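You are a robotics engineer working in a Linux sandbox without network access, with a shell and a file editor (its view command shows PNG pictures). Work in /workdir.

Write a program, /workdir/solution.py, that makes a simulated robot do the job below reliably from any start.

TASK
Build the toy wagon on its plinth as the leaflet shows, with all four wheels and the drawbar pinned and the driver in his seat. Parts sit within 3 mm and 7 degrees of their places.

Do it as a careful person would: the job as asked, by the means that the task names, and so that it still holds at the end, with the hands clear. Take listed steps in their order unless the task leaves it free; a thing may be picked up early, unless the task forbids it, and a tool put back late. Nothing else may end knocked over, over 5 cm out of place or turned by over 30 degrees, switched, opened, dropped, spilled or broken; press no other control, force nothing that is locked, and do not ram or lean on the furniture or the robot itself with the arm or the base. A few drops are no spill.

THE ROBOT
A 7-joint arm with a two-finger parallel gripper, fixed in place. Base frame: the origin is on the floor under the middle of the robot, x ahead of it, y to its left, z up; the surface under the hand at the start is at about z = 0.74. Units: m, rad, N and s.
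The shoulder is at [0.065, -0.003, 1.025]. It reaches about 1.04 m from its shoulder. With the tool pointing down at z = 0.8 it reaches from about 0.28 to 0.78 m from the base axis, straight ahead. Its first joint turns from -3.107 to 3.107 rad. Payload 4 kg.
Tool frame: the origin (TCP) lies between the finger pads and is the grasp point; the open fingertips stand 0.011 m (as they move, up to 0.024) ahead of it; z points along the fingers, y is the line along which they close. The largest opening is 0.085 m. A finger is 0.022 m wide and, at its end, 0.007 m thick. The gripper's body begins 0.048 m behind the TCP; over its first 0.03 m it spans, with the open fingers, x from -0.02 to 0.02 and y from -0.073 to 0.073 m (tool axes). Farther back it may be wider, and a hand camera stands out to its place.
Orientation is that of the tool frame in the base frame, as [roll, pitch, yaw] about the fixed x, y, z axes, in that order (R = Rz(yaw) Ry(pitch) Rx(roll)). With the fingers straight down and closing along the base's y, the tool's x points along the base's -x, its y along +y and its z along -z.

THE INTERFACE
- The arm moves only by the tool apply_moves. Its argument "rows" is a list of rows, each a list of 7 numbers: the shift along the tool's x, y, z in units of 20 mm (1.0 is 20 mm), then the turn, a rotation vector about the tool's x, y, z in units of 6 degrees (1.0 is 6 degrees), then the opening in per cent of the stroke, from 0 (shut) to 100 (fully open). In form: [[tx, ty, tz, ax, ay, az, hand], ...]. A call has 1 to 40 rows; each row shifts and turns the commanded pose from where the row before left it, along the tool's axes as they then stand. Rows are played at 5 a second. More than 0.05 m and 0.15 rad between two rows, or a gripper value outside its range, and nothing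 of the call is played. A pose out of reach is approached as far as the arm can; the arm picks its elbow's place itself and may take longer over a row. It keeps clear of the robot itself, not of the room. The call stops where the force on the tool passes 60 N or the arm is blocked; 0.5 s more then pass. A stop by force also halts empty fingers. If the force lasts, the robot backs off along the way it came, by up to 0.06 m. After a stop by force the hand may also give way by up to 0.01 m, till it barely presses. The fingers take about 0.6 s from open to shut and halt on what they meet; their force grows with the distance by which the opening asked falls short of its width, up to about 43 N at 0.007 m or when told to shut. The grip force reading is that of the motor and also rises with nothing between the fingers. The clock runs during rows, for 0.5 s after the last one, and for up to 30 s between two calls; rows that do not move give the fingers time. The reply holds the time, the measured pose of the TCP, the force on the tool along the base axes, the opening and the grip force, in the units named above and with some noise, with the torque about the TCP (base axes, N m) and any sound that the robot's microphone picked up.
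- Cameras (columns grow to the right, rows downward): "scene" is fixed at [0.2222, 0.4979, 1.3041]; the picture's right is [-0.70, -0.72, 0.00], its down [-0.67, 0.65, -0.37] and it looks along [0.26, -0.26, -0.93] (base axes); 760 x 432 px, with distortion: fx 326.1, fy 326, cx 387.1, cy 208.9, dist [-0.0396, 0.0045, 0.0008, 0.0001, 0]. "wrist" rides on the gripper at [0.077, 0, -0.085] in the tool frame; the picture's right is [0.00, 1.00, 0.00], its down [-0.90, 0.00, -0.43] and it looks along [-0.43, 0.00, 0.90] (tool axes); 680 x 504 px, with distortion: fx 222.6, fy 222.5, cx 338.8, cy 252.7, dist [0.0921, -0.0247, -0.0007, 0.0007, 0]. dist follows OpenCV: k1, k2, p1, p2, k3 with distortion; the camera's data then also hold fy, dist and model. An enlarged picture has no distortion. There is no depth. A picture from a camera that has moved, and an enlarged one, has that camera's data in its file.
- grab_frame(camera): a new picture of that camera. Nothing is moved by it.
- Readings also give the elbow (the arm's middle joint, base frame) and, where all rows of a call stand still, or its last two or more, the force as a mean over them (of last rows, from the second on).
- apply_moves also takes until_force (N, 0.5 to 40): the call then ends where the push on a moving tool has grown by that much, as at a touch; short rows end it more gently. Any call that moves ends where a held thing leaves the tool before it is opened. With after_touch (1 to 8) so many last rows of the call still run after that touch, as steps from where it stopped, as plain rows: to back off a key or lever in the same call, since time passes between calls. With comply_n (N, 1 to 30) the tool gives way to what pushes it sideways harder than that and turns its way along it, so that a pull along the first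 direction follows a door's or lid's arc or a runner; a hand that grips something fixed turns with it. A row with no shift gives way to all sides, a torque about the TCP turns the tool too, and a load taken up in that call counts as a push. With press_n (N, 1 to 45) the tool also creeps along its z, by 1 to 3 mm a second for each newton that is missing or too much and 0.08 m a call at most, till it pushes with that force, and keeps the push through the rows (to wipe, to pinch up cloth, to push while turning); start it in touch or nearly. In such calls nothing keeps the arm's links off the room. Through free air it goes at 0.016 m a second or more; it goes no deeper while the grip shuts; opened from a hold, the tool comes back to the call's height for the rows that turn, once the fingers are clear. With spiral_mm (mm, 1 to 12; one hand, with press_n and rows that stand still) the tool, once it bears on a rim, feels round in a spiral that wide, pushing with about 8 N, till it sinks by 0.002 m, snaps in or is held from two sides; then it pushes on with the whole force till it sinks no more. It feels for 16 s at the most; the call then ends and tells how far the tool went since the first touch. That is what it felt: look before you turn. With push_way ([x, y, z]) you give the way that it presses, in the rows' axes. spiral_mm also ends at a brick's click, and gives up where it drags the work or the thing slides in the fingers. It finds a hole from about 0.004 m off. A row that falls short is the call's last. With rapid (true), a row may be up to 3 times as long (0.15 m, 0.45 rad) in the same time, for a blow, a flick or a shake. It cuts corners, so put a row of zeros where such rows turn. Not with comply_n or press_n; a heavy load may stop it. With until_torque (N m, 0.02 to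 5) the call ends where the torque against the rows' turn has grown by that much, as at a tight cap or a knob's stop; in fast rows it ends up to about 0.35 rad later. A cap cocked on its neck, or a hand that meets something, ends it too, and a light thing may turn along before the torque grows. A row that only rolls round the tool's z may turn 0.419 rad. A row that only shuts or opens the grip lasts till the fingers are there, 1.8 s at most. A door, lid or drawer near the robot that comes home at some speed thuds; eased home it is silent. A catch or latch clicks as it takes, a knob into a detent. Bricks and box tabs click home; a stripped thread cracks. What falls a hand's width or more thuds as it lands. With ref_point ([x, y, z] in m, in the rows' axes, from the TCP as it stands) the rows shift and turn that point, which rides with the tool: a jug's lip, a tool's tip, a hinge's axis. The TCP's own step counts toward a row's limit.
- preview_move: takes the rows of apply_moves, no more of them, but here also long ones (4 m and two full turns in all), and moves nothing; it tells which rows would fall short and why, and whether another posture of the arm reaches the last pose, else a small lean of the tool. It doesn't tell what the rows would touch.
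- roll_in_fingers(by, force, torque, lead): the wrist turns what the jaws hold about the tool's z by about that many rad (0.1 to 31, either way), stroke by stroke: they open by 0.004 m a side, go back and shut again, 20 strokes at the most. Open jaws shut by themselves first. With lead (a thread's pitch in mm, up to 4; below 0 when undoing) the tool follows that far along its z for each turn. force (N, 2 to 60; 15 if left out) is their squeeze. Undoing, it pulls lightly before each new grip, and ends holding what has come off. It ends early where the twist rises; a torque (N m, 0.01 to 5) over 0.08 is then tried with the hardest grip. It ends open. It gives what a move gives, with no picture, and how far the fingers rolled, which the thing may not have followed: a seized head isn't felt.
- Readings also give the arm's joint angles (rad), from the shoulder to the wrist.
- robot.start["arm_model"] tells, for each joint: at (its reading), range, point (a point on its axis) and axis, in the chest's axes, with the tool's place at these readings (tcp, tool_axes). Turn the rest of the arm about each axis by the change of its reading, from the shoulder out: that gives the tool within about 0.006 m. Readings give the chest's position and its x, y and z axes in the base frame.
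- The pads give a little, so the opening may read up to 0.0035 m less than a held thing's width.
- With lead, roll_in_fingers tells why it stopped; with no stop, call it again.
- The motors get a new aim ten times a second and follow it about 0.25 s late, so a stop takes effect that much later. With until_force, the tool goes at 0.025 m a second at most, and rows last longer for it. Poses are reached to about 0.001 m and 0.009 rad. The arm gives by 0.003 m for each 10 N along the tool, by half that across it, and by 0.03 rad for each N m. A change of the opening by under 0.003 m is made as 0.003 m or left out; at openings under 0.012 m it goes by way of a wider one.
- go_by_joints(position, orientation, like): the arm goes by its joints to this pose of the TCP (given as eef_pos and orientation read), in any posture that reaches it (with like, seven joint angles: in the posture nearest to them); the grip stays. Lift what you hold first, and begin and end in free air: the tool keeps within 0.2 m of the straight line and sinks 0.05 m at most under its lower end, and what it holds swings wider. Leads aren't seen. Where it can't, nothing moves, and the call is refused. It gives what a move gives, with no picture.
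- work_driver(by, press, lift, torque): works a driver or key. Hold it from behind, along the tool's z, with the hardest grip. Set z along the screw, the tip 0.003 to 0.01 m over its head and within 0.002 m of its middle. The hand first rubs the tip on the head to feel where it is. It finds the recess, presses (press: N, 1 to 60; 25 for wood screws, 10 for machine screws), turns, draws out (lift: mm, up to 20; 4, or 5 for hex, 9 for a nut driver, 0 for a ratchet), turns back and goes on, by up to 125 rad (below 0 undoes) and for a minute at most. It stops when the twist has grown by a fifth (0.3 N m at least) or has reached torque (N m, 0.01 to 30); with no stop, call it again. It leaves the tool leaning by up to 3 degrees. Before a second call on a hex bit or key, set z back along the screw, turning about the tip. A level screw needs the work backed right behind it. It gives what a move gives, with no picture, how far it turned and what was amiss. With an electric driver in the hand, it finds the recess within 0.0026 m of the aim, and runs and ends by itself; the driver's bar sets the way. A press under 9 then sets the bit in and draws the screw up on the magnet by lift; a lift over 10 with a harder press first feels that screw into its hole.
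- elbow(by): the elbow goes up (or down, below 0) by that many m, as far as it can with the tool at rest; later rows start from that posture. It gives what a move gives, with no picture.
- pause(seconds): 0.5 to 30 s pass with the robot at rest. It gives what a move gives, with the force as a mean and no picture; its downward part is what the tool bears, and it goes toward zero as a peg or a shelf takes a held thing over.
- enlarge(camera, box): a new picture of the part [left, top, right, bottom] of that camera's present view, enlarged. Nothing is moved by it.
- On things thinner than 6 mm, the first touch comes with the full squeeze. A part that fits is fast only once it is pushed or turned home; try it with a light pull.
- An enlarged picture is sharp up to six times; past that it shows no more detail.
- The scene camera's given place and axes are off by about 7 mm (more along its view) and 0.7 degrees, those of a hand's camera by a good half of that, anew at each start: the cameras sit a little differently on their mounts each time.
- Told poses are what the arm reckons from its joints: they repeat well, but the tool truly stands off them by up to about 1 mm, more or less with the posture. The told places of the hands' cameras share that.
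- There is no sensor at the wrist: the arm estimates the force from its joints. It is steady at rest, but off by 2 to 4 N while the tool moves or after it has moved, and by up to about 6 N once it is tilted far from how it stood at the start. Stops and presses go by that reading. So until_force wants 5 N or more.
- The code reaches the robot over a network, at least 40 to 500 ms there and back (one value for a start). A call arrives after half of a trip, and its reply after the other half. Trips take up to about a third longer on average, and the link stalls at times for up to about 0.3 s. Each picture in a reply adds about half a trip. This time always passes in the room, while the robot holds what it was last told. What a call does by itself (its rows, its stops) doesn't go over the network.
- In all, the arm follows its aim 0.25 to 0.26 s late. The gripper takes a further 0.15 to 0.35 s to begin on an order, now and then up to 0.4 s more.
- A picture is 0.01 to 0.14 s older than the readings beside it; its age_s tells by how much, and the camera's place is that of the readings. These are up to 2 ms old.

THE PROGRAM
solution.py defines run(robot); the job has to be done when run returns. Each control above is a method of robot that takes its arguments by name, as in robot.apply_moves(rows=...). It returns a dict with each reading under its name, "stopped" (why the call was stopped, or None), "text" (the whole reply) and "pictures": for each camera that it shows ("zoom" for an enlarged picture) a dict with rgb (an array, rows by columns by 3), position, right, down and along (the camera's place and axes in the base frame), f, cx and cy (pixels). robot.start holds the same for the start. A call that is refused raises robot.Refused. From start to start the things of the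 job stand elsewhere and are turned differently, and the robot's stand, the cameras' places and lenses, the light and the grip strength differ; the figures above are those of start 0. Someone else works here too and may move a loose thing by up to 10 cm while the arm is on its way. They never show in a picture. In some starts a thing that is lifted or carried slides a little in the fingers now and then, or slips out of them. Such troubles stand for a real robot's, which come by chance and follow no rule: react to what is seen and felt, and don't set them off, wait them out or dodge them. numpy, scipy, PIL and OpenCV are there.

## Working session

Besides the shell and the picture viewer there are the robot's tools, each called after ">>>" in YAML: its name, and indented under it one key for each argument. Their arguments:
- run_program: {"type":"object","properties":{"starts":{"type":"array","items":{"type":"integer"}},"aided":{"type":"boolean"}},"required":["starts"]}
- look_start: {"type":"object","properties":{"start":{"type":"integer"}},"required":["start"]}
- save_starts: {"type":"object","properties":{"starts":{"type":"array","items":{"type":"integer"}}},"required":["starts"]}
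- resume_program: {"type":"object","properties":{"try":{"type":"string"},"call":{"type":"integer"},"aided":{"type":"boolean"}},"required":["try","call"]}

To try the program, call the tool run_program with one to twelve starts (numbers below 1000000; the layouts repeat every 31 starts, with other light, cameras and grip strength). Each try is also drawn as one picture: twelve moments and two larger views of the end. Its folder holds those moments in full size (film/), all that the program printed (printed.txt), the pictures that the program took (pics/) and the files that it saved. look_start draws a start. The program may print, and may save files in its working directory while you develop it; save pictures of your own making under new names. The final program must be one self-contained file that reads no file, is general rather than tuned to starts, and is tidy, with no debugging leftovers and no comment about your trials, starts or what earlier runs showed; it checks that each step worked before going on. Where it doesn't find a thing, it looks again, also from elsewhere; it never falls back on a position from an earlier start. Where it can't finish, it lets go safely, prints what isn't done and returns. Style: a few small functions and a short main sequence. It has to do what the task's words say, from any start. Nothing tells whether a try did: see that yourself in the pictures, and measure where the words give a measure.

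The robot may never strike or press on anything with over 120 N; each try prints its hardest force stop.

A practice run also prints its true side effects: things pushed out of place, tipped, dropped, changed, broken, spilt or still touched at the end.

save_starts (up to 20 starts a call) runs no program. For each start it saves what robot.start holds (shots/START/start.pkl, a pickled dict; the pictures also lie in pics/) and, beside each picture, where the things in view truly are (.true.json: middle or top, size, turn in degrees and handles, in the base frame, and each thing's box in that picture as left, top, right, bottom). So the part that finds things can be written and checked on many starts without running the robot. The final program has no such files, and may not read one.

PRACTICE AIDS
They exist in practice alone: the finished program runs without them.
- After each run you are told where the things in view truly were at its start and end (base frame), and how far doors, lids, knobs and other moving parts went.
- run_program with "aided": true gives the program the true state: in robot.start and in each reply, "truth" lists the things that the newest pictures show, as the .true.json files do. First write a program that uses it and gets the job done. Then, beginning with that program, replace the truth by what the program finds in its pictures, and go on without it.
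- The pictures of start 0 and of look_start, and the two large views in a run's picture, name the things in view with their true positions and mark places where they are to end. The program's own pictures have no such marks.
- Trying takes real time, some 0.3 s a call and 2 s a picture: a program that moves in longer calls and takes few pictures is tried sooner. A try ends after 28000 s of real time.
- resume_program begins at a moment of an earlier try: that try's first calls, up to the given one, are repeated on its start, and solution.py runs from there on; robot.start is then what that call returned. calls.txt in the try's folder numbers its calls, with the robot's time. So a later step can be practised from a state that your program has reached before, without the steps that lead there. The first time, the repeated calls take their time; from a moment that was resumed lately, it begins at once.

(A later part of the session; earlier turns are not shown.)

```bash
cd /workdir && cat src/70_work.py
```

```text
# ---------------------------------------------------------------- handling

TOUCH = 8.0  # N
HOVER = 7.0  # how far before a slot a part is looked at
NUDGES = ((0, 0), (-1.6, 0), (1.6, 0), (0, 1.5), (0, -1.5), (-3.2, 0), (3.2, 0))


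class Builder:
    """Finds, takes and puts in parts."""

    def __init__(self, arm):
        self.arm, self.bench = arm, Bench()
        self.held, self.grasp, self.width = None, None, None
        self.misses = []  # where grips and shoves have been tried since a part was last got hold of
        self.parked = []  # where parts have been left that were taken off the wagon again

    def in_hand(self):
        self.held.pose = self.arm.tool @ self.grasp
        return self.held

    def balls(self):
        """What moves with the tool."""
        if self.held is None:
            return np.vstack([hand_balls(round(self.arm.opening)), finger_shape(round(self.arm.asked)).balls])
        own = self.held.shape.balls
        return np.vstack([hand_balls(self.width), np.c_[moved(self.grasp, own[:, :3]), own[:, 3]]])

    def cross_to(self, end):
        """Goes to a pose by the lowest way that clears everything, known or not."""
        arm, things, balls = self.arm, self.bench.others() + self.bench.floors, self.balls()
        for level in BOARD + np.array([58, 78, 100, 120, 140, 165, 200, 240]):
            first, last = (shifted(pose, Z * max(level - lowest(balls, pose), 0)) for pose in (arm.tool, end))
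            path = [first, *arm.swing(first, last)]
            dense = [pose for leg in zip(path, path[1:]) for pose in line(*leg, step=12, turn=0.05)]
            if clearance(balls, dense, things).min() >= 11:
                break
        arm.follow(line(arm.tool, first) + path + [last] + line(last, end, 30) + [end])
        self.check_grip()

    def travel(self, end, careful=0.0):
        """Goes up, across and down to a pose, in a plain posture; the last part of the way down is felt."""
        arm, above = self.arm, shifted(end, careful * Z)
        for count in range(3):
            arm.raise_elbow()
            if self.held is None and (arm.is_wound() or count == 2):
                self.cross_to(arm.rest())
                arm.unwind()
            self.cross_to(above)
            if arm.is_at(above):
                break
            if DEBUG: print('Astray', (arm.joints / DEG).round(), above[:3, 3].round(), arm.tool[:3, 3].round(), (arm.posture(above)[0] / DEG).round())
        else:
            raise Setback("the arm does not get where it should")
        if careful and not arm.move(end, 5, until_force=1.5 * TOUCH):
            arm.move(above)
            raise Setback("something is in the way")

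    def check_grip(self):
        if self.held is not None and self.arm.opening < 2.5:
            name, self.held = self.held.kind.name, None
            raise Setback(f"the {name} has slipped out of the fingers")

    def survey(self, wide=False):
        """Looks over the whole jig, or the bench around it, then closely at what is in doubt."""
        arm, bench, views = self.arm, self.bench, []
        arm.asked = STROKE
        for y in np.array([315, 105, -105, -315]) * np.copysign(1 + wide / 8, arm.tool[1, 3]):
            self.travel(upright(0, (-150 + 30 * wide, y, 215 + 30 * wide)) @ frame(turn=Y * (15 + 8 * wide) * DEG))
            corners = product((-265, 215 + 180 * wide), (y - 200, y + 200), [BOARD])
            views.append(arm.look(np.array(list(corners))))
        for slot in bench.holders:
            bench.examine(slot, views)
        bench.track(views)
        for part in bench.parts:
            part.is_close = False
        self.clear_up(bench.discover(views))

    def clear_up(self, doubts):
        looked = [(0, 0, 999)]
        for doubt in doubts:
            if any(kind.colour == doubt.kind.colour for kind in self.bench.missing()) and len(looked) < 6:
                if norm(doubt.middle - looked).min() > 35:
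                    looked.append(doubt.middle)
                    self.inspect(doubt)

    def search(self, kind):
        """Looks for a lost part around the jig, then where the wagon and the holders may hide it."""
        self.survey(wide=True)
        for x, y in ((-90, 0), (0, 60), (0, -60), (100, 40), (100, -40), (40, 320), (-100, 305), (-100, -285)):
            if kind in self.bench.missing():
                self.inspect(Part(PIN, PIN.lying(X, 0, np.array([x, y, BOARD]))))

    def check_wagon(self):
        """Looks from both sides at all that has been put in, and more closely at what does not seem to sit."""
        arm, bench, views = self.arm, self.bench, []
        slots = [slot for slot in bench.places if bench.part_in(slot) or slot is bench.open_places()[0]]
        arm.asked = STROKE
        for side in np.array([1, -1]) * np.copysign(1, arm.tool[1, 0]):
            self.travel(frame((-30, side * 50, 100), np.radians((-20 * side, -10, 0))) @ upright(side * np.pi / 2))
            views.append(arm.look(np.array(list(product((-185, 110), (-50 * side, 110 * side), (BOARD, 50))))))
        for slot in slots:
            expected = bench.part_in(slot)
            bench.examine(slot, views)
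            if expected and not bench.is_filled(slot):
                bench.examine(slot, self.stereo(expected, bench.part_in(slot)))
        bench.track(views)
        self.clear_up(bench.discover(views))

    def stereo(self, thing, double=None):
        """Two close views of a thing, from where least of it is hidden; none if it is out of reach."""
        arm, others, options = self.arm, self.bench.others(thing, double), []
        outward = unit(np.cross(thing.middle - arm.shoulder, Z))
        near = [other for other in others if other.distance([thing.middle]) < 90]
        points = thing.corners[thing.corners[:, 2] >= thing.middle[2]]
        arm.asked = STROKE
        for spin, lean, distance in product(range(0, 360, 30), (0, 18, 36), (105, 150)):
            aimed = frame(thing.middle, outward * lean * DEG) @ upright(spin * DEG)
            pair = np.array([aimed @ frame((-30, side, -distance)) for side in (-60, 60)])
            cost = arm.strain(pair).sum() + abs(arm.roll(aimed) - arm.joints[6]) + distance / 40
            for eye in (pair @ arm.mount)[:, :3, 3]:
                cost += 25 * np.mean(np.any([other.hides(points, eye, -0.5) for other in near], axis=0))
            options.append((cost + 12 - clearance(self.balls(), pair, others).min(), pair))
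        (cost, pair), views = min(options, key=lambda option: option[0]), []
        for pose in sorted(pair if np.isfinite(cost) else [], key=lambda pose: norm((pose - arm.tool)[:3, 3])):
            self.travel(pose)
            views.append(arm.look(np.vstack([thing.corners, thing.middle + ring(8) * 62]), 12))
        return views

    def inspect(self, part):
        """Looks closely at where a loose part is thought to be, and notes what truly lies there."""
        bench, views = self.bench, self.stereo(part)
        bench.parts = [other for other in bench.parts if other is not part]
        bench.track(views)
        known = list(bench.parts)
        bench.discover(views)
        for new in bench.parts:
            new.is_close |= new not in known and norm(new.middle - part.middle) < 25

    def verify(self, slot):
        """Looks at a slot from here and, if no part shows seated in it, from two better places."""
        expected = self.bench.part_in(slot) or Part(slot.kind, slot.pose)
        self.bench.examine(slot, [self.arm.look(np.vstack([expected.corners, expected.middle + ring(8) * 45]))])
        if not self.bench.is_filled(slot):
            self.bench.examine(slot, self.stereo(expected, self.bench.part_in(slot)))

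    def sight_source(self, station, tool):
        """From just before the grip, sees that the part is still there. Gives the tool's pose, set right."""
        bench, part, before = self.bench, station.part, station.part.pose
        views = [self.arm.look(np.vstack([part.corners, tool[:3, 3] + ring(8) * 50]))]
        bench.track(views)
        if station.slot:
            bench.examine(station.slot, views)
            part = bench.part_in(station.slot)
        count = len(bench.parts)
        bench.discover(views)
        if part not in bench.parts or len(bench.parts) > count:
            raise Setback(f"things have moved at the {station.kind.name}")
        return part, part.kind.aligned(part.pose, before) @ inv(before) @ tool

    def take(self, station, grip):
        arm, width, tool = self.arm, station.kind.widths[grip], station.tool(grip)
        arm.asked = max(width + PLAY, 45)
        self.travel(tool @ frame(Z * -BACK))
        part, tool = self.sight_source(station, tool)
        opening = max(width + np.linspace(PLAY, LEAST_PLAY, 3),
                      key=lambda opening: clearance(hand_balls(opening), tool, self.bench.others(part), 3)[0])
        arm.set_fingers(opening)
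        path = line(arm.tool, tool @ frame(Z * -40), 5) + line(tool @ frame(Z * -40), tool @ frame(Z * -8), 5)
        if not (arm.follow(path, until_force=TOUCH) and arm.move(tool, 1.5, until_force=TOUCH)):
            if DEBUG: print('   touched', (inv(tool) @ arm.tool)[:3, 3].round(1), arm.force)
            if norm((arm.tool - tool)[:3, 3]) > 3:
                arm.move(arm.tool @ frame(Z * -40))
                raise Setback(f"the fingers meet something on their way to the {part.kind.name}")
            arm.move(shifted(arm.tool, Z))
        arm.set_fingers(0)
        if DEBUG: print('   shut', round(arm.opening, 1), 'of', width, (inv(tool) @ arm.tool)[:3, 3].round(1), arm.force.round(1))
        if not -4.5 < arm.opening - width < 2:
            arm.set_fingers(opening)
            arm.move(arm.tool @ frame(Z * -40))
            raise Setback(f"the fingers have missed the {part.kind.name}")
        self.bench.parts.remove(part)
        self.held, self.width = part, width
        self.grasp = frame(moved(inv(arm.tool), tool[:3, 3]) * (1, 0, 1)) @ inv(tool) @ part.pose

    def lift(self, out):
        arm, free = self.arm, shifted(self.arm.tool, out)
        if not arm.follow(line(arm.tool, free, 5) + line(free, shifted(free, 10 * Z), 5), until_force=25):
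            self.check_grip()
            raise Setback(f"the {self.held.kind.name} does not come free")

    def sight_held(self, slot=None):
        """Measures how the part sits in the fingers and, in the same picture, where the slot is."""
        arm, bench, part = self.arm, self.bench, self.in_hand()
        views = [arm.look(np.vstack([part.corners, (slot.pose[:3, 3] if slot else part.middle) + ring(8) * 42]))]
        pads, others, fits = arm.tool @ frame(Z * (fingertip(self.width) - 6)), bench.others(), []
        least = 0.9 * edge_count(part, views, others)
        for turn, along, aside in product((0, 12, -12, 26, -26), (0, 6, -6), (0, 6, -6)):
            guess = Thing(part.shape, pads @ frame((aside, 0, along), Y * turn * DEG) @ inv(pads) @ part.pose)
            fits.append(fit(guess, views, (1.5, 0.5, 1.5, 1.5, 6, 1.5), others, 4, pads, least))
            if fits[-1][1] > (0.65 if len(fits) == 1 else 0.8):
                break
        pose, score = max(fits, key=lambda entry: entry[1])
        unslid = fit(part, views, (0.15, 0.5, 0.15, 1.5, 0.6, 1.5), others, 2, pads)
        if DEBUG: d = inv(pads) @ pose @ inv(part.pose) @ pads; print('   (loose', d[:3, 3].round(1), (turn_of(d) / DEG).round(1), round(score, 2), round(unslid[1], 2))
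        if unslid[1] > 0.87 * score:
            pose, score = unslid
        if DEBUG: d = inv(pads) @ pose @ inv(part.pose) @ pads; print('   in hand', d[:3, 3].round(1), (turn_of(d) / DEG).round(1), round(score, 2), len(fits))
        if score < SURE:
            raise Setback(f"the {part.kind.name} does not show well in the fingers")
        self.grasp = inv(arm.tool) @ pose
        if slot and not bench.refit(slot.host, views, self.in_hand()):
            bench.refit(slot.host, [arm.look(slot.host.corners)], self.in_hand())

    def aim(self, slot, out):
        """The tool's pose that has the part in line with the slot, so far out of its seat."""
        return shifted(slot.kind.aligned(slot.pose, self.in_hand().pose), slot.way * out) @ inv(self.grasp)

    def line_up(self, slot):
        """Brings the part before the slot's mouth, looking again after every large correction."""
        for _ in range(4):
            self.sight_held(slot)
            seated, hover = self.aim(slot, slot.drop), self.aim(slot, slot.depth + HOVER)
            if clearance(hand_balls(self.width), seated, self.bench.others() + self.bench.floors[1:])[0] < -2:
                raise Setback(f"the {slot.kind.name} has slid too far in the fingers")
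            if norm((hover - self.arm.tool)[:3, 3]) < 3 and angle_between(hover, self.arm.tool) < 3 * DEG:
                break
            self.arm.move(hover, 5, until_force=1.5 * TOUCH)

    def approach(self, slot, nudge):
        """Closes in on the mouth. The part is taken to be off by the nudge: away from the camera, and aside."""
        sight = self.in_hand().pose[:3, 3] - (self.arm.tool @ self.arm.mount)[:3, 3]
        aside = unit(np.cross(slot.way, sight))
        self.grasp = shifted(self.grasp, nudge @ np.array([np.cross(aside, slot.way), aside]) @ self.arm.tool[:3, :3])
        for gap in (4.5, 2):
            self.arm.move(self.aim(slot, slot.depth + gap), 1.5, until_force=TOUCH)

    def push_in(self, slot, force):
        """Pushes along the slot until the part sits or is held up. Gives how far it is still short."""
        self.arm.move(self.aim(slot, slot.drop or (0 if slot.kind is DRAWBAR else -0.8)), 1.5, until_force=force)
        self.check_grip()
        if DEBUG: print('   pushed', np.round(np.array(slot.offset(self.in_hand())) / (1, 1, DEG), 1), 'of', slot.depth, self.arm.force.round(1))
        return slot.offset(self.in_hand())[0] - slot.drop

    def twist(self, slot, feed, count=4):
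        """Turns the part to and fro about the slot's axis, so many times, while it goes in by the feed."""
        out, step = slot.offset(self.in_hand())[0], 0.14 if slot.is_tight else 0.07 if slot.kind.is_round else 0.025
        turns = np.tile([1, 2, 1, 0, -1, -2, -1, 0], count) * step
        way = line(self.arm.tool, self.aim(slot, out - feed), count=len(turns))
        self.arm.follow([pose @ self.grasp @ frame(turn=Z * turn) @ inv(self.grasp) for pose, turn in zip(way, turns)])
        self.check_grip()

    def giving(self, slot):
        """Notes how far a pin has slid up in the fingers. Gives how far the slot has sunk with a tipping chassis."""
        chassis, pin = self.bench.chassis, self.in_hand()
        views = [self.arm.look(np.vstack([chassis.corners, pin.corners]))]
        pose, score = fit(chassis, views, (1, 1.5, 1.5, 4, 2, 0.5), [*self.bench.parts, pin], 6)
        if score < SURE:
            raise Setback("the chassis does not show well")
        slid, score = fit(pin, views, (0.3, 0.3, 4, 1, 1, 1), self.bench.others(), 3)
        if DEBUG: print('   slid', (slid - pin.pose)[:3, 3].round(1), round(score, 2))
        if score > SURE:
            self.grasp = self.grasp @ frame(Z * (slid - pin.pose)[2, 3])
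        return (slot.pose - pose @ slot.local)[2, 3]

    def work_in(self, slot):
        """Twists a tight pin in, no faster than it slides: a straight push would tip the chassis.
        Gives how far it is still short."""
        if slot.offset(self.in_hand())[0] > slot.depth:
            self.arm.move(self.aim(slot, slot.depth - 2.5), 0.5, until_force=TOUCH)
        shorts = []
        while True:
            sunk = self.giving(slot)
            shorts.append(slot.offset(self.in_hand())[0] + sunk)
            if DEBUG: print('   twisted', np.round(np.array(slot.offset(self.in_hand())) / (1, 1, DEG), 1), 'sunk', round(sunk, 1), self.arm.force.round(1), truth_of('linch', self.held.middle))
            if slot.offset(self.in_hand())[1] > 3 and shorts[-1] > slot.depth / 2:
                return slot.depth
            gains = -np.diff([shorts[0] + 1.5, *shorts])
            is_home = shorts[-1] < -1 or (shorts[-1] < 1.2 and gains[-1] < 0.6 and len(shorts) > 1)
            is_on_rim = shorts[-1] > slot.depth - 1.2 and (sunk > 0.8 or len(shorts) > 1)
            is_stuck = gains[-3:].sum() < 0.8 and len(shorts) > 3
            if is_home or is_on_rim or is_stuck or self.arm.force[2] > 3 * TOUCH:
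                return shorts[-1]
            self.twist(slot, np.clip(gains[-1] + 1.0 - 1.2 * sunk, -1, min(5, shorts[-1] + 1.2)))

    def seat(self, slot):
        """Takes a part that is in line with its slot home. Gives how far it is still short."""
        if slot.is_tight:
            return self.work_in(slot)
        short = self.push_in(slot, TOUCH)
        if 1.5 < short < slot.depth + 1.5 and slot.way[2] and slot in self.bench.places:
            self.twist(slot, 3, count=2)
            return self.push_in(slot, TOUCH)
        return self.push_in(slot, 1.5 * TOUCH) if 1.5 < short < slot.depth - slot.drop - 4 else short

    def put_in(self, slot, tool):
        self.travel(shifted(tool, slot.way * (slot.depth + HOVER - slot.drop)), careful=20)
        for nudge in NUDGES:
            self.line_up(slot)
            grasp = self.grasp
            self.approach(slot, nudge)
            if self.seat(slot) < (slot.depth - 5 if slot.is_tight else min(slot.depth - slot.drop - 5.5, 5)):
                return
            if slot.is_tight:
                self.twist(slot, -5)
            self.grasp = grasp
            self.arm.move(self.aim(slot, slot.depth + HOVER), 5, until_force=25)
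        raise Setback(f"the {slot.kind.name} does not go in")

    def lay_down(self, tool):
        self.travel(shifted(tool, 12 * Z), careful=15)
        self.arm.move(shifted(tool, -0.5 * Z), 1.2, until_force=0.8 * TOUCH)

    def let_go(self):
        arm, part = self.arm, self.in_hand()
        self.held, part.is_close = None, False
        self.bench.parts.append(part)
        arm.set_fingers(self.width + PLAY)
        arm.move(arm.tool @ frame(Z * -20), 5, until_force=20)
        arm.asked = max(self.width + PLAY, 45)
        arm.move(arm.tool @ frame(Z * (20 - BACK)), 12)

    def transfer(self, start, grip, end):
        """Takes a part from one station to another. A grip that fails is less likely to be chosen again."""
        self.misses.append(start.part.middle)
        try:
            self.take(start, grip)
            self.misses.clear()
            if end.slot and end.slot is start.slot:
                self.seat(end.slot)
            elif end.slot:
                self.lift(start.out)
                self.put_in(end.slot, end.tool(grip))
            else:
                self.lift(start.out)
                self.lay_down(end.tool(grip))
        except Setback:
            start.kind.costs[grip] += 1.5
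            raise
        self.let_go()
        if end.slot:
            self.verify(end.slot)

    def set_down(self):
        """Lowers what the hand holds onto a free spot, however it hangs, and lets go."""
        arm, tool = self.arm, plan_release(self.arm, self.bench, self.in_hand(), hand_balls(self.width + PLAY))
        with suppress(Setback):
            self.travel(shifted(tool, 35 * Z))
        if self.held is not None:
            arm.move(shifted(arm.tool, Z * ((tool - arm.tool)[2, 3] - 3)), 2, until_force=0.8 * TOUCH)
            self.let_go()

    def tries_at(self, part):
        return sum(norm(part.middle - place) < 4 for place in self.misses)

    def shove(self, part):
        """Pushes or rolls a loose part toward where it can be gripped. Tells whether there was a way to."""
        arm, bench = self.arm, self.bench
        plans = list(islice(shoves(arm, bench, part), 1 + 3 * self.tries_at(part))) if bench.is_loose(part) else []
        if plans:
            start, stroke, press = plans[-1]
            if DEBUG: print('Shove', part.kind.name, part.middle.round(), stroke.round(), start[:3, 2].round(2))
            self.misses.append(part.middle)
            arm.asked = 0
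            near, far = standoffs(start)[[1, 4]]
            self.travel(far)
            if arm.move(near, 4, until_force=1.5 * TOUCH):
                arm.move(shifted(start, press), 1.5, until_force=1.5 * TOUCH)
                arm.move(shifted(arm.tool, stroke), 2.5, until_force=1.5 * TOUCH)
                part.pose = shifted(part.pose, (arm.tool - start)[:3, 3] * (1, 1, 0))
            near, far = standoffs(arm.tool)[[1, 4]]
            arm.follow(line(arm.tool, near, 2) + line(near, far, 6))
            self.inspect(part)
        return bool(plans)

    def fish_out(self, part):
        """Takes a part by any grip at all and sets it down on a free spot. Tells whether that could be tried."""
        start = source(self.arm, self.bench, part)
        cost, grip = start.best_grip(self.bench)
        is_in_open = any(norm((spot - part.middle)[:2]) < 30 for spot in free_spots(self.bench, part))
        if is_in_open or not np.isfinite(cost) or self.tries_at(part) > 1:
            return False
        if DEBUG: print('Fish', part.kind.name, part.middle.round(), grip, round(cost))
        self.misses.append(part.middle)
        self.take(start, grip)
        self.lift(start.out)
        self.set_down()
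        return True

    def uncover(self, part):
        """Takes off the wagon the last unpinned thing that sits near a part. Tells whether there was one to take."""
        bench = self.bench
        pins = [other for other in bench.parts if other.kind is PIN and not bench.is_loose(other)]
        placed = [bench.part_in(slot) for slot in bench.places if not any(blocks(pin, slot) for pin in pins)]
        near = [other for other in placed if other not in (None, part)
                and other.distance(part.corners * (1, 1, 0) + other.middle * Z).min() < 45 + 40 * (other.middle[2] > 0)]
        plan = near and plan_aside(self.arm, bench, near[-1])
        if plan:
            if DEBUG: print('Uncover', part.kind.name, part.middle.round(), plan[0].kind.name)
            self.parked.append(Part(plan[2].kind, plan[2].pose).middle)
            self.transfer(*plan)
        return bool(plan)

    def make_room(self, part):
        """Shoves or uncovers a part that is hard to take. Tells whether there was a way to."""
        if part.middle[2] > 0 or self.tries_at(part) > 1:
            return self.uncover(part) or self.shove(part)
        return self.shove(part) or self.uncover(part)

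    def choose(self, slot):
        """The parts that have to move next for the slot to be filled, and a plan for one of them, or None."""
        arm, bench = self.arm, self.bench
        spares = [part for part in bench.parts if part.kind is slot.kind and bench.slot_of(part) not in bench.places]
        spares = [part for part in spares if all(norm(part.middle - place) > 25 for place in self.parked)] or spares
        in_the_way = [part for part in filter(bench.is_loose, bench.others())
                      if blocks(part, slot) or is_hemmed_in(arm, bench, part, slot)]
        in_the_way += [part for part in bench.parts if (part.kind, slot.kind) == (RAIL, STAKE) and blocks(part, slot)]
        spares = list(filter(slot.holds, bench.parts)) or [part for part in in_the_way if part in spares] or spares
        in_the_way = [part for part in in_the_way if part not in spares]
        plan = plan_for(arm, bench, spares, slot) if spares and not in_the_way else None
        if plan and plan[2].slot:
            start, grip, end = plan
            hand = hand_balls(start.kind.widths[grip] + PLAY), [end.tool(grip), shifted(end.tool(grip), end.out)]
            in_the_way = [part for part in filter(bench.is_loose, bench.others(start.part))
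                          if clearance(*hand, [part], 3).min() < 3]
        return (in_the_way[:1], plan_aside(arm, bench, in_the_way[0])) if in_the_way else (spares, plan)

    def fill(self, slot):
        """Does what filling a place takes: searching, looking closely, clearing the way and moving parts."""
        bench = self.bench
        for _ in range(20):
            if bench.is_filled(slot):
                return
            if DEBUG: print('STEP', bench.places.index(slot), slot.kind.name)
            parts, plan = self.choose(slot)
            vague = [part for part in ([plan[0].part] if plan else parts) if bench.is_loose(part) and not part.is_close]
            if not parts:
                self.search(slot.kind)
                if not self.choose(slot)[0]:
                    raise Setback(f"no spare {slot.kind.name} is to be seen")
            elif vague:
                self.inspect(vague[0])
            elif plan:
                start, grip, end = plan
                if end.slot is slot and slot.is_tight and slot is not bench.open_places()[0]:
                    raise Setback(f"the {bench.open_places()[0].kind.name} has to go back on first")
                tries = self.tries_at(start.part)
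                is_risky = tries % 3 == 2 or (tries == 0 and start.costs[:, grip].min() > 25)
                if not (is_risky and self.make_room(start.part)):
                    self.transfer(*plan)
            elif not any(map(self.fish_out, parts)) and not any(map(self.make_room, parts)):
                raise Setback(f"no way is found to take the {parts[0].kind.name}")
        raise Setback(f"no headway is made with the {slot.kind.name}")

    def withdraw(self):
        """Leaves the hand empty and well clear of everything."""
        if self.held is not None:
            self.set_down()
        self.travel(upright(0, (-150, 0, 215)) @ frame(turn=Y * 15 * DEG))


def assemble(builder, recheck):
    """Empties the hand, looks over everything and fills the open places in their order."""
    bench = builder.bench
    if builder.held is not None:
        builder.set_down()
    builder.survey()
    if recheck:
        builder.check_wagon()
    for slot in bench.open_places():
        if slot.kind is RAIL:
            builder.check_wagon()
        if slot in bench.open_places()[1:]:
            raise Setback(f"the {bench.open_places()[0].kind.name} has left its place")
        builder.fill(slot)
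    builder.check_wagon()
    if bench.open_places():
        raise Setback("not every part sits in its place")


def attempt(step, *arguments):
    """Tells whether a step went through. A fit or a plan that has nothing to go on counts as a setback too."""
    try:
        step(*arguments)
    except (Setback, ValueError, IndexError, cv2.error) as setback:
        print("Setback:", setback)
        if DEBUG and not isinstance(setback, Setback): print('CRASH', __import__('traceback').format_exc()[-600:])
        return False
    return True


def build(builder):
    """Begins afresh after every setback, until eight in a row have brought no headway."""
    bench, fewest, setbacks = builder.bench, len(builder.bench.places), 0
    while setbacks < 8 and not attempt(assemble, builder, setbacks > 0):
        setbacks = 1 if len(bench.open_places()) < fewest else setbacks + 1
        fewest = min(fewest, len(bench.open_places()))


def run(robot):
    builder = Builder(Arm(robot))
    if any(attempt(measure_wagon, builder.arm) for _ in range(3)):
        build(builder)
        attempt(builder.withdraw)
    left = [slot.kind.name for slot in builder.bench.open_places()]
    print("Not done: " + ", ".join(left) if left else "The wagon is built.")
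```

```bash
cd /workdir && cat src/50_bench.py src/45_wagon.py
```

```text
# ---------------------------------------------------------------- what is where

FREE, LEVEL = (6, 6, 6, 12, 12, 12), (5, 5, 0.2, 0.3, 0.3, 10)  # spreads of a part at any pose, and of one at rest
SURE = 0.5  # the share of a part's edges that has to be seen
INNER_BOARD = Thing(Shape(100).box(*(np.array([BOARD_X, BOARD_Y]) + (5, -5)), (-1, 0)), frame(Z * BOARD))
COCKED = ((7, 11), (9, 21))  # how far out of its hole a stake may stick, and its lean there in degrees


def square(size):
    return np.ones((int(size) | 1,) * 2, np.uint8)


def outline_guesses(kind, view, evidence, pixel, level):
    """For each way that the kind can lie, the poses whose outlines take in most evidence around the pixel."""
    middle = view.at_height(pixel, level + 6)
    scale = 56 * view.grain(middle) / norm(np.ptp(kind.shape.corners, axis=0))
    window = cv2.warpAffine(evidence, np.c_[np.eye(2) * scale, 64 - pixel * scale], (128, 128))
    for up in kind.ups:
        trials = []
        for yaw in range(0, 360, 360 if kind.is_round and up[0] == 0 else 8):
            thing = Thing(kind.shape, kind.lying(up, yaw * DEG, middle - 6 * Z))
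            stamp = view.draw(np.zeros((88, 88), np.float32), thing, [kind.colour], pixel - 44 / scale, scale)
            _, merit, _, spot = cv2.minMaxLoc(cv2.matchTemplate(window, stamp, cv2.TM_CCORR))
            shift = view.at_height(pixel + (np.array(spot) - 20) / scale, level + 6) - middle
            trials.append((merit / scale ** 2, Part(kind, shifted(thing.pose, shift))))
        merits = np.array([trial[0] for trial in trials])
        peaks = np.all([merits >= np.roll(merits, k) for k in range(-6, 7)], axis=0)
        yield from (trials[k] for k in np.flatnonzero(peaks))


def tumbled_guesses(kind, evidence, middle):
    """The poses of any sort about the middle whose outlines take in most evidence in all views."""
    size, chance, windows = norm(np.ptp(kind.shape.corners, axis=0)), np.random.default_rng(0), []
    for view in sorted(evidence, key=lambda view: norm(view.eye - middle))[:2]:
        scale = 56 * view.grain(middle) / size
        corner = view.pixels(middle) - 48 / scale
        window = cv2.warpAffine(evidence[view], np.c_[np.eye(2), -corner] * scale, (96, 96))
        windows.append((view, window, corner, scale))

    def merit(pose):
        thing = Thing(kind.shape, pose @ frame(-kind.shape.middle))
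        return sum(np.sum(window * view.draw(0 * window, thing, [kind.colour], *crop))
                   for view, window, *crop in windows)

    def improved(pose, spread):
        steps = chance.normal(size=(20, 2, 3)) * spread * chance.random((20, 2, 1))
        for shift, turn in steps:
            pose = max(pose, pose @ frame(shift * size / 3, turn), key=merit)
        return pose

    def best_of(poses):
        for count in (20, 14, 10, 8, 6, 4):
            poses = [improved(pose, count / 60) for pose in sorted(poses, key=merit)[-count:]]
        return poses

    rough = best_of([frame(middle, turn) for turn in Rotation.from_quat(chance.normal(size=(500, 4))).as_rotvec()])
    fine = best_of([rough[-1] @ frame(turn=turn) for turn in Rotation.create_group("O").as_rotvec()])
    return [Part(kind, pose @ frame(-kind.shape.middle)) for pose in rough + fine]


def crossing(evidence, view, pixel):
    """The point behind a pixel at which the other views show most evidence too, or None if there is none."""
    points, support = np.array([view.at_height(pixel, height) for height in np.arange(BENCH + 5, 60, 3)]), 0
    for other in (other for other in evidence if other is not view):
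        marks = cv2.GaussianBlur(np.maximum(evidence[other], 0), (0, 0), min(5 / other.grain(points[0]), 25))
        support += cv2.remap(marks, np.float32(other.pixels(points[None])), None, cv2.INTER_LINEAR)[0]
    return points[np.argmax(support)] if np.max(support) > 0.15 else None


def edge_guesses(view, is_bare, level):
    """The lying stakes whose outlines have most edges under them, where the view shows bare wood at that level."""
    logs, trials = np.where(is_bare[..., None], np.log(view.blurred(1.0) + 5), np.nan), []
    logs[[0, -1]] = logs[:, [0, -1]] = np.nan
    middle = view.at_height(view.size / 2, level + 7.5)
    half = int(np.clip(view.size[0] * view.grain(middle) / 2, 40, 280))
    for yaw in np.radians(range(0, 180, 6)):
        plane = frame(middle, Z * yaw) @ frame((-half, -half, 0))
        across, along = (np.minimum(np.nan_to_num(norm(slope)), 0.08)
                         for slope in np.gradient(plan_view(view, logs, plane, 2 * half), axis=(0, 1)))
        sides, steps = cv2.blur(across, (44, 3)), cv2.blur(along, (3, 10))
        merits = np.roll(sides, 8, axis=0) + np.roll(sides, -8, axis=0)
        merits *= np.median([np.roll(steps, at, axis=1) for at in (-34, -22, 22, 34)], axis=0)
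        _, merit, _, spot = cv2.minMaxLoc(merits)
        trials.append((merit, STAKE.lying(X, yaw, moved(plane, (*spot, -7.5)))))
    return [pose for merit, pose in sorted(trials, key=lambda trial: -trial[0])[:5] if merit > 0.001]


def coverage(part, evidence):
    """From 0 to 1, how well a part's outline and the evidence near it cover each other in the views."""
    agreed = disputed = 0
    for view, marks in evidence.items():
        own = view.draw(np.zeros(marks.shape, np.uint8), part, [part.kind.colour])
        gap = cv2.distanceTransform(1 - own, cv2.DIST_L2, 3)
        agreed += np.sum(marks[gap == 0] > 0)
        disputed += np.sum(marks[gap == 0] < 0) + np.sum(marks[(gap > 1) & (gap < 6 / view.grain(part.middle))] > 0)
    return agreed / (agreed + disputed + 1)


class Bench:
    """The jig around the chassis, the parts that have been seen, and the places where they belong."""

    def __init__(self):
        self.chassis = chassis = Thing(CHASSIS, frame())
        self.leaflet = Thing(Shape(100).box((-3, 30), (62, 500), (0, 330)), frame((135, 0, BENCH), Y * 25 * DEG))
        self.floors = [Thing(Shape(100).box(xs, ys, (-thickness, 0)), frame(Z * top)) for xs, ys, top, thickness in (
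            ((-96, 96), (-36, 36), 0, 1), (BOARD_X, BOARD_Y, BOARD, 60), ((-250, 400), (-585, 585), BENCH, 200))]
        self.fixtures = [chassis, self.leaflet, Thing(block_shape(73, 43, 23), frame(Z * -40))]
        self.parts, self.holders = [], []
        for x, y in product((-50, 40), (-195, 195)):
            self.holders += [Slot(WHEEL, self.add_block((x, y, -51), 31.8, 15.9), frame(Z * 19, X * np.pi / 2), Z * 11)]
        for kind, top, half, holes, radius, depth, drop in (
                (STAKE, (-17.5, 322.5, -48), (39, 39), list(product((-22.5, 22.5), repeat=2)), 5.6, 12, 3),
                (PIN, (-130, 305, -34), (13.9, 55.9), [(0, -40), (0, 0), (0, 40)], 3, 26, 8),
                (PIN, (-130, -285, -34), (13.9, 35.9), [(0, -20), (0, 20)], 3, 26, 8)):
            block = self.add_block(top, *half, holes, radius)
            self.holders += [Slot(kind, block, frame((*hole, -depth)), Z * depth, drop) for hole in holes]
        block = self.add_block((-160, -150, -50), 11.9, 31.9, [(0, -18), (0, 18)], 4.5)
        self.holders += [Slot(SEAT, block, frame(), Z * 10, 3)]
        self.homes = {fixture: fixture.pose for fixture in self.fixtures}
        self.places = [
            *(Slot(WHEEL, chassis, frame((x, side * 60.5, AXLE), X * np.pi / 2), Y * side * 39.5)
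              for x, side in AXLE_ENDS),
            *(Slot(PIN, chassis, frame((x, side * 77.5, AXLE - 20)), Z * 26, is_tight=True) for x, side in AXLE_ENDS),
            Slot(DRAWBAR, chassis, frame((*HITCH_HOLE, -21.6)), X * -26),
            Slot(PIN, chassis, frame((*HITCH_HOLE, -26)), Z * 26, is_tight=True),
            *(Slot(STAKE, chassis, frame((*hole, -12)), Z * 12) for hole in STAKE_HOLES),
            *(Slot(RAIL, chassis, frame((37, y, 49.1)), Z * 12) for y in (28, -28)),
            Slot(SEAT, chassis, frame((-52, 0, 0)), Z * 10),
            Slot(DRIVER, chassis, frame((-53, 0, 9)), Z * 9)]

    def add_block(self, top, half_x, half_y, holes=(), radius=0):
        self.fixtures.append(Thing(block_shape(half_x, half_y, top[2] - BOARD, holes, radius), frame(top)))
        return self.fixtures[-1]

    def others(self, *left_out):
        return [thing for thing in self.fixtures + self.parts if thing not in left_out]

    def slot_of(self, part):
        return next((slot for slot in self.places + self.holders if slot.holds(part)), None)

    def is_loose(self, thing):
        return thing in self.parts and not self.slot_of(thing)

    def part_in(self, slot):
        return next((part for part in self.parts if slot.holds(part)), None)

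    def is_filled(self, slot):
        part = self.part_in(slot)
        return part is not None and np.all(np.array(slot.offset(part)) < (2.0, 2.2, 6 * DEG))

    def open_places(self):
        return [slot for slot in self.places if not self.is_filled(slot)]

    def missing(self):
        return [kind for kind in KINDS if sum(part.kind is kind for part in self.parts) < kind.count]

    def evidence(self, view, colour):
        """1 where the view shows the colour and nothing known accounts for it, 0 where it can't tell, else -1."""
        rgb = view.blurred(1.0)
        like, (covered, owned) = likeness(rgb, colour), np.zeros((2, *rgb.shape[:2]), np.uint8)
        if colour == BROWN:
            around = cv2.morphologyEx(rgb[..., 1], cv2.MORPH_CLOSE, square(22 * view.f / (view.eye[2] - BOARD)))
            like = np.minimum(like, np.clip((1 - rgb[..., 1] / (around + 1)) / 0.22, 0, 1))
        if colour == WOOD:
            owned = view.draw(owned + 1, INNER_BOARD, ())
        alike = (WOOD, BROWN, RED, BLUE, YELLOW) if colour in (WOOD, BROWN) else (colour,)
        if WOOD in alike:
            view.draw(view.draw(owned, self.chassis), self.floors[0], None if colour == WOOD else ())
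        for thing in (self.leaflet, view.fingers, *(part for part in self.parts if part.kind.colour in alike)):
            view.draw(owned, thing)
        for thing in self.others():
            view.draw(covered, thing)
        return np.float32(np.maximum(2 * like - 1, covered - 1.0) * (cv2.dilate(owned, square(3 + view.f / 90)) == 0))

    def next_patch(self, view, evidence, tried):
        """The middle of the largest untried patch of evidence that may be a part, and the levels under it, or None."""
        _, _, stats, centres = cv2.connectedComponentsWithStats(
            cv2.morphologyEx(np.uint8(evidence > 0.2), cv2.MORPH_OPEN, square(2 + view.f / 300)))
        for area, pixel in sorted(zip(stats[1:, 4], centres[1:]), key=lambda patch: -patch[0])[:12]:
            points = np.array([view.at_height(pixel, floor.pose[2, 3] + 6) for floor in self.floors])
            levels = [floor.pose[2, 3] for floor, point in zip(self.floors, points) if floor.distance([point]) < 35]
            if self.floors[1].distance([points[1] - 36 * Z]) < -20:
                levels.remove(BENCH)
            if levels and 70 < area * view.grain(points[1]) ** 2 < 12000 and norm(pixel - tried).min() > 3:
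                return pixel, levels
        return None

    def identify(self, colour, evidence, view, pixel, levels):
        """The part that explains a patch best in all views: one that rests on a floor, else one at any pose."""
        guesses = [guess for kind, level in product(KINDS, levels) if kind.colour == colour
                   for guess in outline_guesses(kind, view, evidence[view], pixel, level)]
        guesses = sorted((guess for guess in guesses if self.misfit(guess[1]) < 9), key=lambda guess: -guess[0])
        parts = [self.rated(part, evidence) for merit, part in guesses[:10] if merit > 0.7 * guesses[0][0]]
        if all(part.score < 0.6 for part in parts) and (middle := crossing(evidence, view, pixel)) is not None:
            parts += [self.rated(part, evidence) for kind in self.missing() if kind.colour == colour
                      for part in tumbled_guesses(kind, evidence, middle)]
        return max(parts, key=lambda part: part.score, default=None)

    def rated(self, part, evidence):
        """The part, fitted and scored by its edges, its outline and how it rests on what is around it."""
        gloss = 0.3 * (part.kind is DRIVER)  # the share of a part that may mirror the jig
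        part.score = self.measure(part, list(evidence)) * min(coverage(part, evidence) / (1 - gloss), 1)
        part.score /= 1 + (self.misfit(part) / 5) ** 4
        return part

    def stake_on_wood(self, views):
        """The likeliest stake on the deck or the bench, where it does not stand out in colour."""
        (deck, _, bench), poses, parts = self.floors, [], []
        for view, (floor, cover) in product(views, ((deck, []), (bench, [INNER_BOARD, self.chassis]))):
            bare = view.draw(np.zeros(view.rgb.shape[:2], np.uint8), floor)
            for thing in (view.fingers, *cover, *self.others(self.chassis)):
                if thing.corners[:, 2].max() > floor.pose[2, 3] + 5:
                    view.draw(bare, thing, ())
            poses += edge_guesses(view, cv2.erode(bare, square(3 + view.f / 90)) > 0, floor.pose[2, 3])
        for _ in range(2):
            parts = [Part(STAKE, pose) for pose in poses]
            for part in parts:
                part.score = self.measure(part, views) / (1 + (self.misfit(part) / 3) ** 4)
            parts.sort(key=lambda part: -part.score)
            poses = [part.pose @ frame(Z * along) for part in parts[:2] for along in range(-21, 22, 7)]
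        if DEBUG and parts: print('   wood', parts[0].middle.round(1), parts[0].pose[:3, 2].round(2), round(parts[0].score, 2))
        return parts[0] if parts else None

    def misfit(self, part):
        """How far a part would float above, or sink into, what is around it."""
        return abs(clearance(part.shape.balls, part.pose, self.others(part) + self.floors)[0])

    def measure(self, part, views):
        """Fits a loose part to views from several places, level with what it lies on if that fits too."""
        others = self.others(part)
        part.pose, score = fit(part, views, FREE if len(views) > 1 else LEVEL, others, reach=5)
        rested = self.rested(part)
        if rested is not None:
            pose, level_score = fit(Thing(part.shape, rested), views, LEVEL, others, reach=2)
            if level_score > 0.85 * score:
                part.pose, score = pose, max(score, level_score)
        return score

    def rested(self, part):
        """The part's pose set right onto a floor, or None if it doesn't seem to rest on one."""
        up, kind = part.pose[2, :3], part.kind
        turns = [frame(turn=Z * heading(up) * kind.is_round) @ flip for flip in kind.flips]
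        nearest = max(np.vstack([kind.ups @ turn[:3, :3].T for turn in turns]), key=up.dot)
        pose = frame(part.middle, turn_between(part.pose[:3, :3] @ nearest, Z)) @ shifted(part.pose, -part.middle)
        foot = Thing(part.shape, pose).corners[:, 2].min()
        level = min((floor.pose[2, 3] for floor in self.floors), key=lambda top: abs(top - foot))
        return shifted(pose, Z * (level - foot)) if nearest @ up > np.cos(7 * DEG) and -5 < foot - level < 3 else None

    def refit(self, host, views, *held):
        """Fits the chassis or a holder as the views show it, and takes along what it holds."""
        home = self.homes[host]
        spread = (1.5, 1.5, 0.1 if host is self.chassis else 0.3, 0.05, 0.05, 0.4)
        pose, score = fit(Thing(host.shape, home), views, spread, [*self.others(host), *held], 3.5, home)
        if DEBUG: print('   host', (pose - self.homes[host])[:3, 3].round(1), round(turn_of(pose)[2] / DEG, 2), round(score, 2))
        if score > SURE:
            for part in [self.part_in(slot) for slot in self.places + self.holders if slot.host is host]:
                if part is not None:
                    part.pose = pose @ inv(host.pose) @ part.pose
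            host.pose = pose
        return score > SURE

    def examine(self, slot, views):
        """Notes whether the views show a part in the slot, and how deep it sits."""
        along, across = (3, 0.4) if self.refit(slot.host, views) and slot in self.places else (0.5, 1.5)
        self.parts = [part for part in self.parts if not slot.holds(part)]
        spread, fits = np.r_[np.where(slot.way, along, across), 2, 2, 2], []
        least = 0.85 * edge_count(Part(slot.kind, slot.pose), views, self.others())
        poses = [shifted(slot.pose, slot.way * out) for out in np.arange(0, slot.depth - 1, 5.5)]
        if slot.kind is STAKE and slot in self.places:
            poses += [slot.pose @ frame(Z * out, way * lean * DEG) for out, lean in COCKED for way in ring(10)]
        for pose in poses:
            part = Part(slot.kind, pose)
            part.pose, part.score = fit(part, views, spread, self.others(), reach=3, least=least)
            fits.append(part)
            if part.score > 0.8 or (len(fits) > 5 and fits[0].score > SURE):
                break
        part = max(fits, key=lambda part: part.score + 0.05 * (part is fits[0]))
        if DEBUG: print('   examine', slot.kind.name, slot.pose[:3, 3].round(), np.round(np.array(slot.offset(part)) / (1, 1, DEG), 1), round(part.score, 2))
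        if part.score > SURE and slot.holds(part):
            self.parts.append(part)

    def track(self, views):
        """Follows the loose parts that the views take in, and forgets those that are no longer where they were."""
        for part in list(filter(self.is_loose, self.parts)):
            others = self.others(part)
            if any(view.shows(part.corners, others).mean() > 0.6 for view in views):
                part.pose, score = fit(part, views, LEVEL, others)
                if DEBUG: print('   track', part.kind.name, part.middle.round(1), round(score, 2))
                if score < SURE:
                    self.parts.remove(part)

    def discover(self, views):
        """Adds the loose parts that the views show. Gives those that are in doubt, the likeliest first."""
        doubts = []
        for colour in (RED, BLUE, YELLOW, BROWN) + (WOOD,) * (STAKE in self.missing()):
            evidence = {view: self.evidence(view, colour) for view in views}
            for view in views:
                tried = [(-99, -99)]
                while patch := self.next_patch(view, evidence[view], tried):
                    tried.append(patch[0])
                    part = self.identify(colour, evidence, view, *patch)
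                    if DEBUG and part: print('   blob', part.kind.name, part.middle.round(1), part.pose[2, :3].round(2), round(part.score, 2))
                    if part is not None and part.score > (0.45 if part.kind in self.missing() else 0.6):
                        self.parts.append(part)
                        evidence = {each: self.evidence(each, colour) for each in views}
                    elif part is not None:
                        doubts.append(part)
        if STAKE in self.missing() and (part := self.stake_on_wood(views)):
            (self.parts if part.score > 0.6 else doubts).append(part)
        return sorted((part for part in doubts if part.score > 0.05), key=lambda part: -part.score)
# ---------------------------------------------------------------- finding the wagon

def search_deck(arm):
    """Looks from where the hand is, then from all around, until the deck shows."""
    height, arm.asked = BENCH_HEIGHT - BENCH, STROKE
    if arm.tool[2, 3] < height + 150:
        arm.move(shifted(arm.tool, Z * (height + 200 - arm.tool[2, 3])))
    for bearing in (None, heading(arm.tool[:3, 3]), *(np.array([40, 0, -40, -80, 80]) * DEG)):
        if bearing is not None:
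            at = (430 * np.cos(bearing), 430 * np.sin(bearing), height + 280)
            arm.follow(arm.swing(arm.tool, upright(bearing, at) @ frame(turn=Y * 20 * DEG)))
        deck = spot_deck(arm.look(), height)
        if deck is not None:
            return deck
    raise Setback("the wagon's chassis is nowhere to be seen")


def view_deck(arm, deck, spin, height):
    """A view of the whole chassis, from that height and with the camera's side toward that heading."""
    pose = deck @ upright(spin, (-30, 0, height))
    if not np.isfinite(arm.strain(pose)):
        pose = deck @ frame((-30, 0, height), Y * -12 * DEG) @ upright(spin)
    arm.follow(arm.swing(arm.tool, pose) + [pose] * 2)
    return arm.look(Thing(CHASSIS, deck).corners, margin=15)


def feel_deck(arm, deck, spin):
    """The height at which the fingertips touch the deck."""
    arm.asked = 30.0
    arm.move(deck @ upright(spin, (-30, 0, fingertip(30) + 26)))
    if arm.move(shifted(arm.tool, -52 * Z), 0.8, until_force=6):
        raise Setback("the deck cannot be felt")
    height, arm.asked = arm.tool[2, 3] - fingertip(arm.opening), STROKE
    arm.move(shifted(arm.tool, 30 * Z))
    return height


def balance_colours(deck, views):
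    """Makes the grey board neutral in the views. Gives the tint that it had."""
    chassis = Thing(CHASSIS, deck)
    board = moved(deck, [(x, y, BOARD) for x in range(-200, 100, 10) for y in range(-150, 150, 10)])
    samples = [view.colours(view.pixels(board[view.shows(board, [chassis])])[None]) for view in views]
    tint = np.median(np.hstack(samples)[0], axis=0)
    white = (tint / tint.mean()).astype(np.float32)
    for view in views:
        view.rgb, view.blurs = view.rgb / white, {}
    return white


def measure_wagon(arm):
    """Feels the deck's height, then fits the chassis and the camera's mounting to views from three sides."""
    deck = search_deck(arm)
    arm.raise_elbow()
    if arm.is_wound():
        arm.unwind()
    first = np.copysign(np.pi / 2, arm.joints[6])
    views = [view_deck(arm, deck, first, 190)]
    deck = spot_deck(views[0], deck[2, 3])
    if deck is None:
        raise Setback("the deck does not show from nearby")
    deck[2, 3] = feel_deck(arm, deck, first)
    views += [view_deck(arm, deck, spin, 55) for spin in (first, 0, -first)]
    white, chassis = balance_colours(deck, views), Thing(CHASSIS, deck)
    error, score = fit_mount(chassis, views)
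    if score < 0.7:
        raise Setback("the chassis does not fit the pictures")
    arm.white, arm.mount_error = white, error
    arm.rebase(frame(chassis.pose[:3, 3], Z * heading(chassis.pose[:3, 0])))
```

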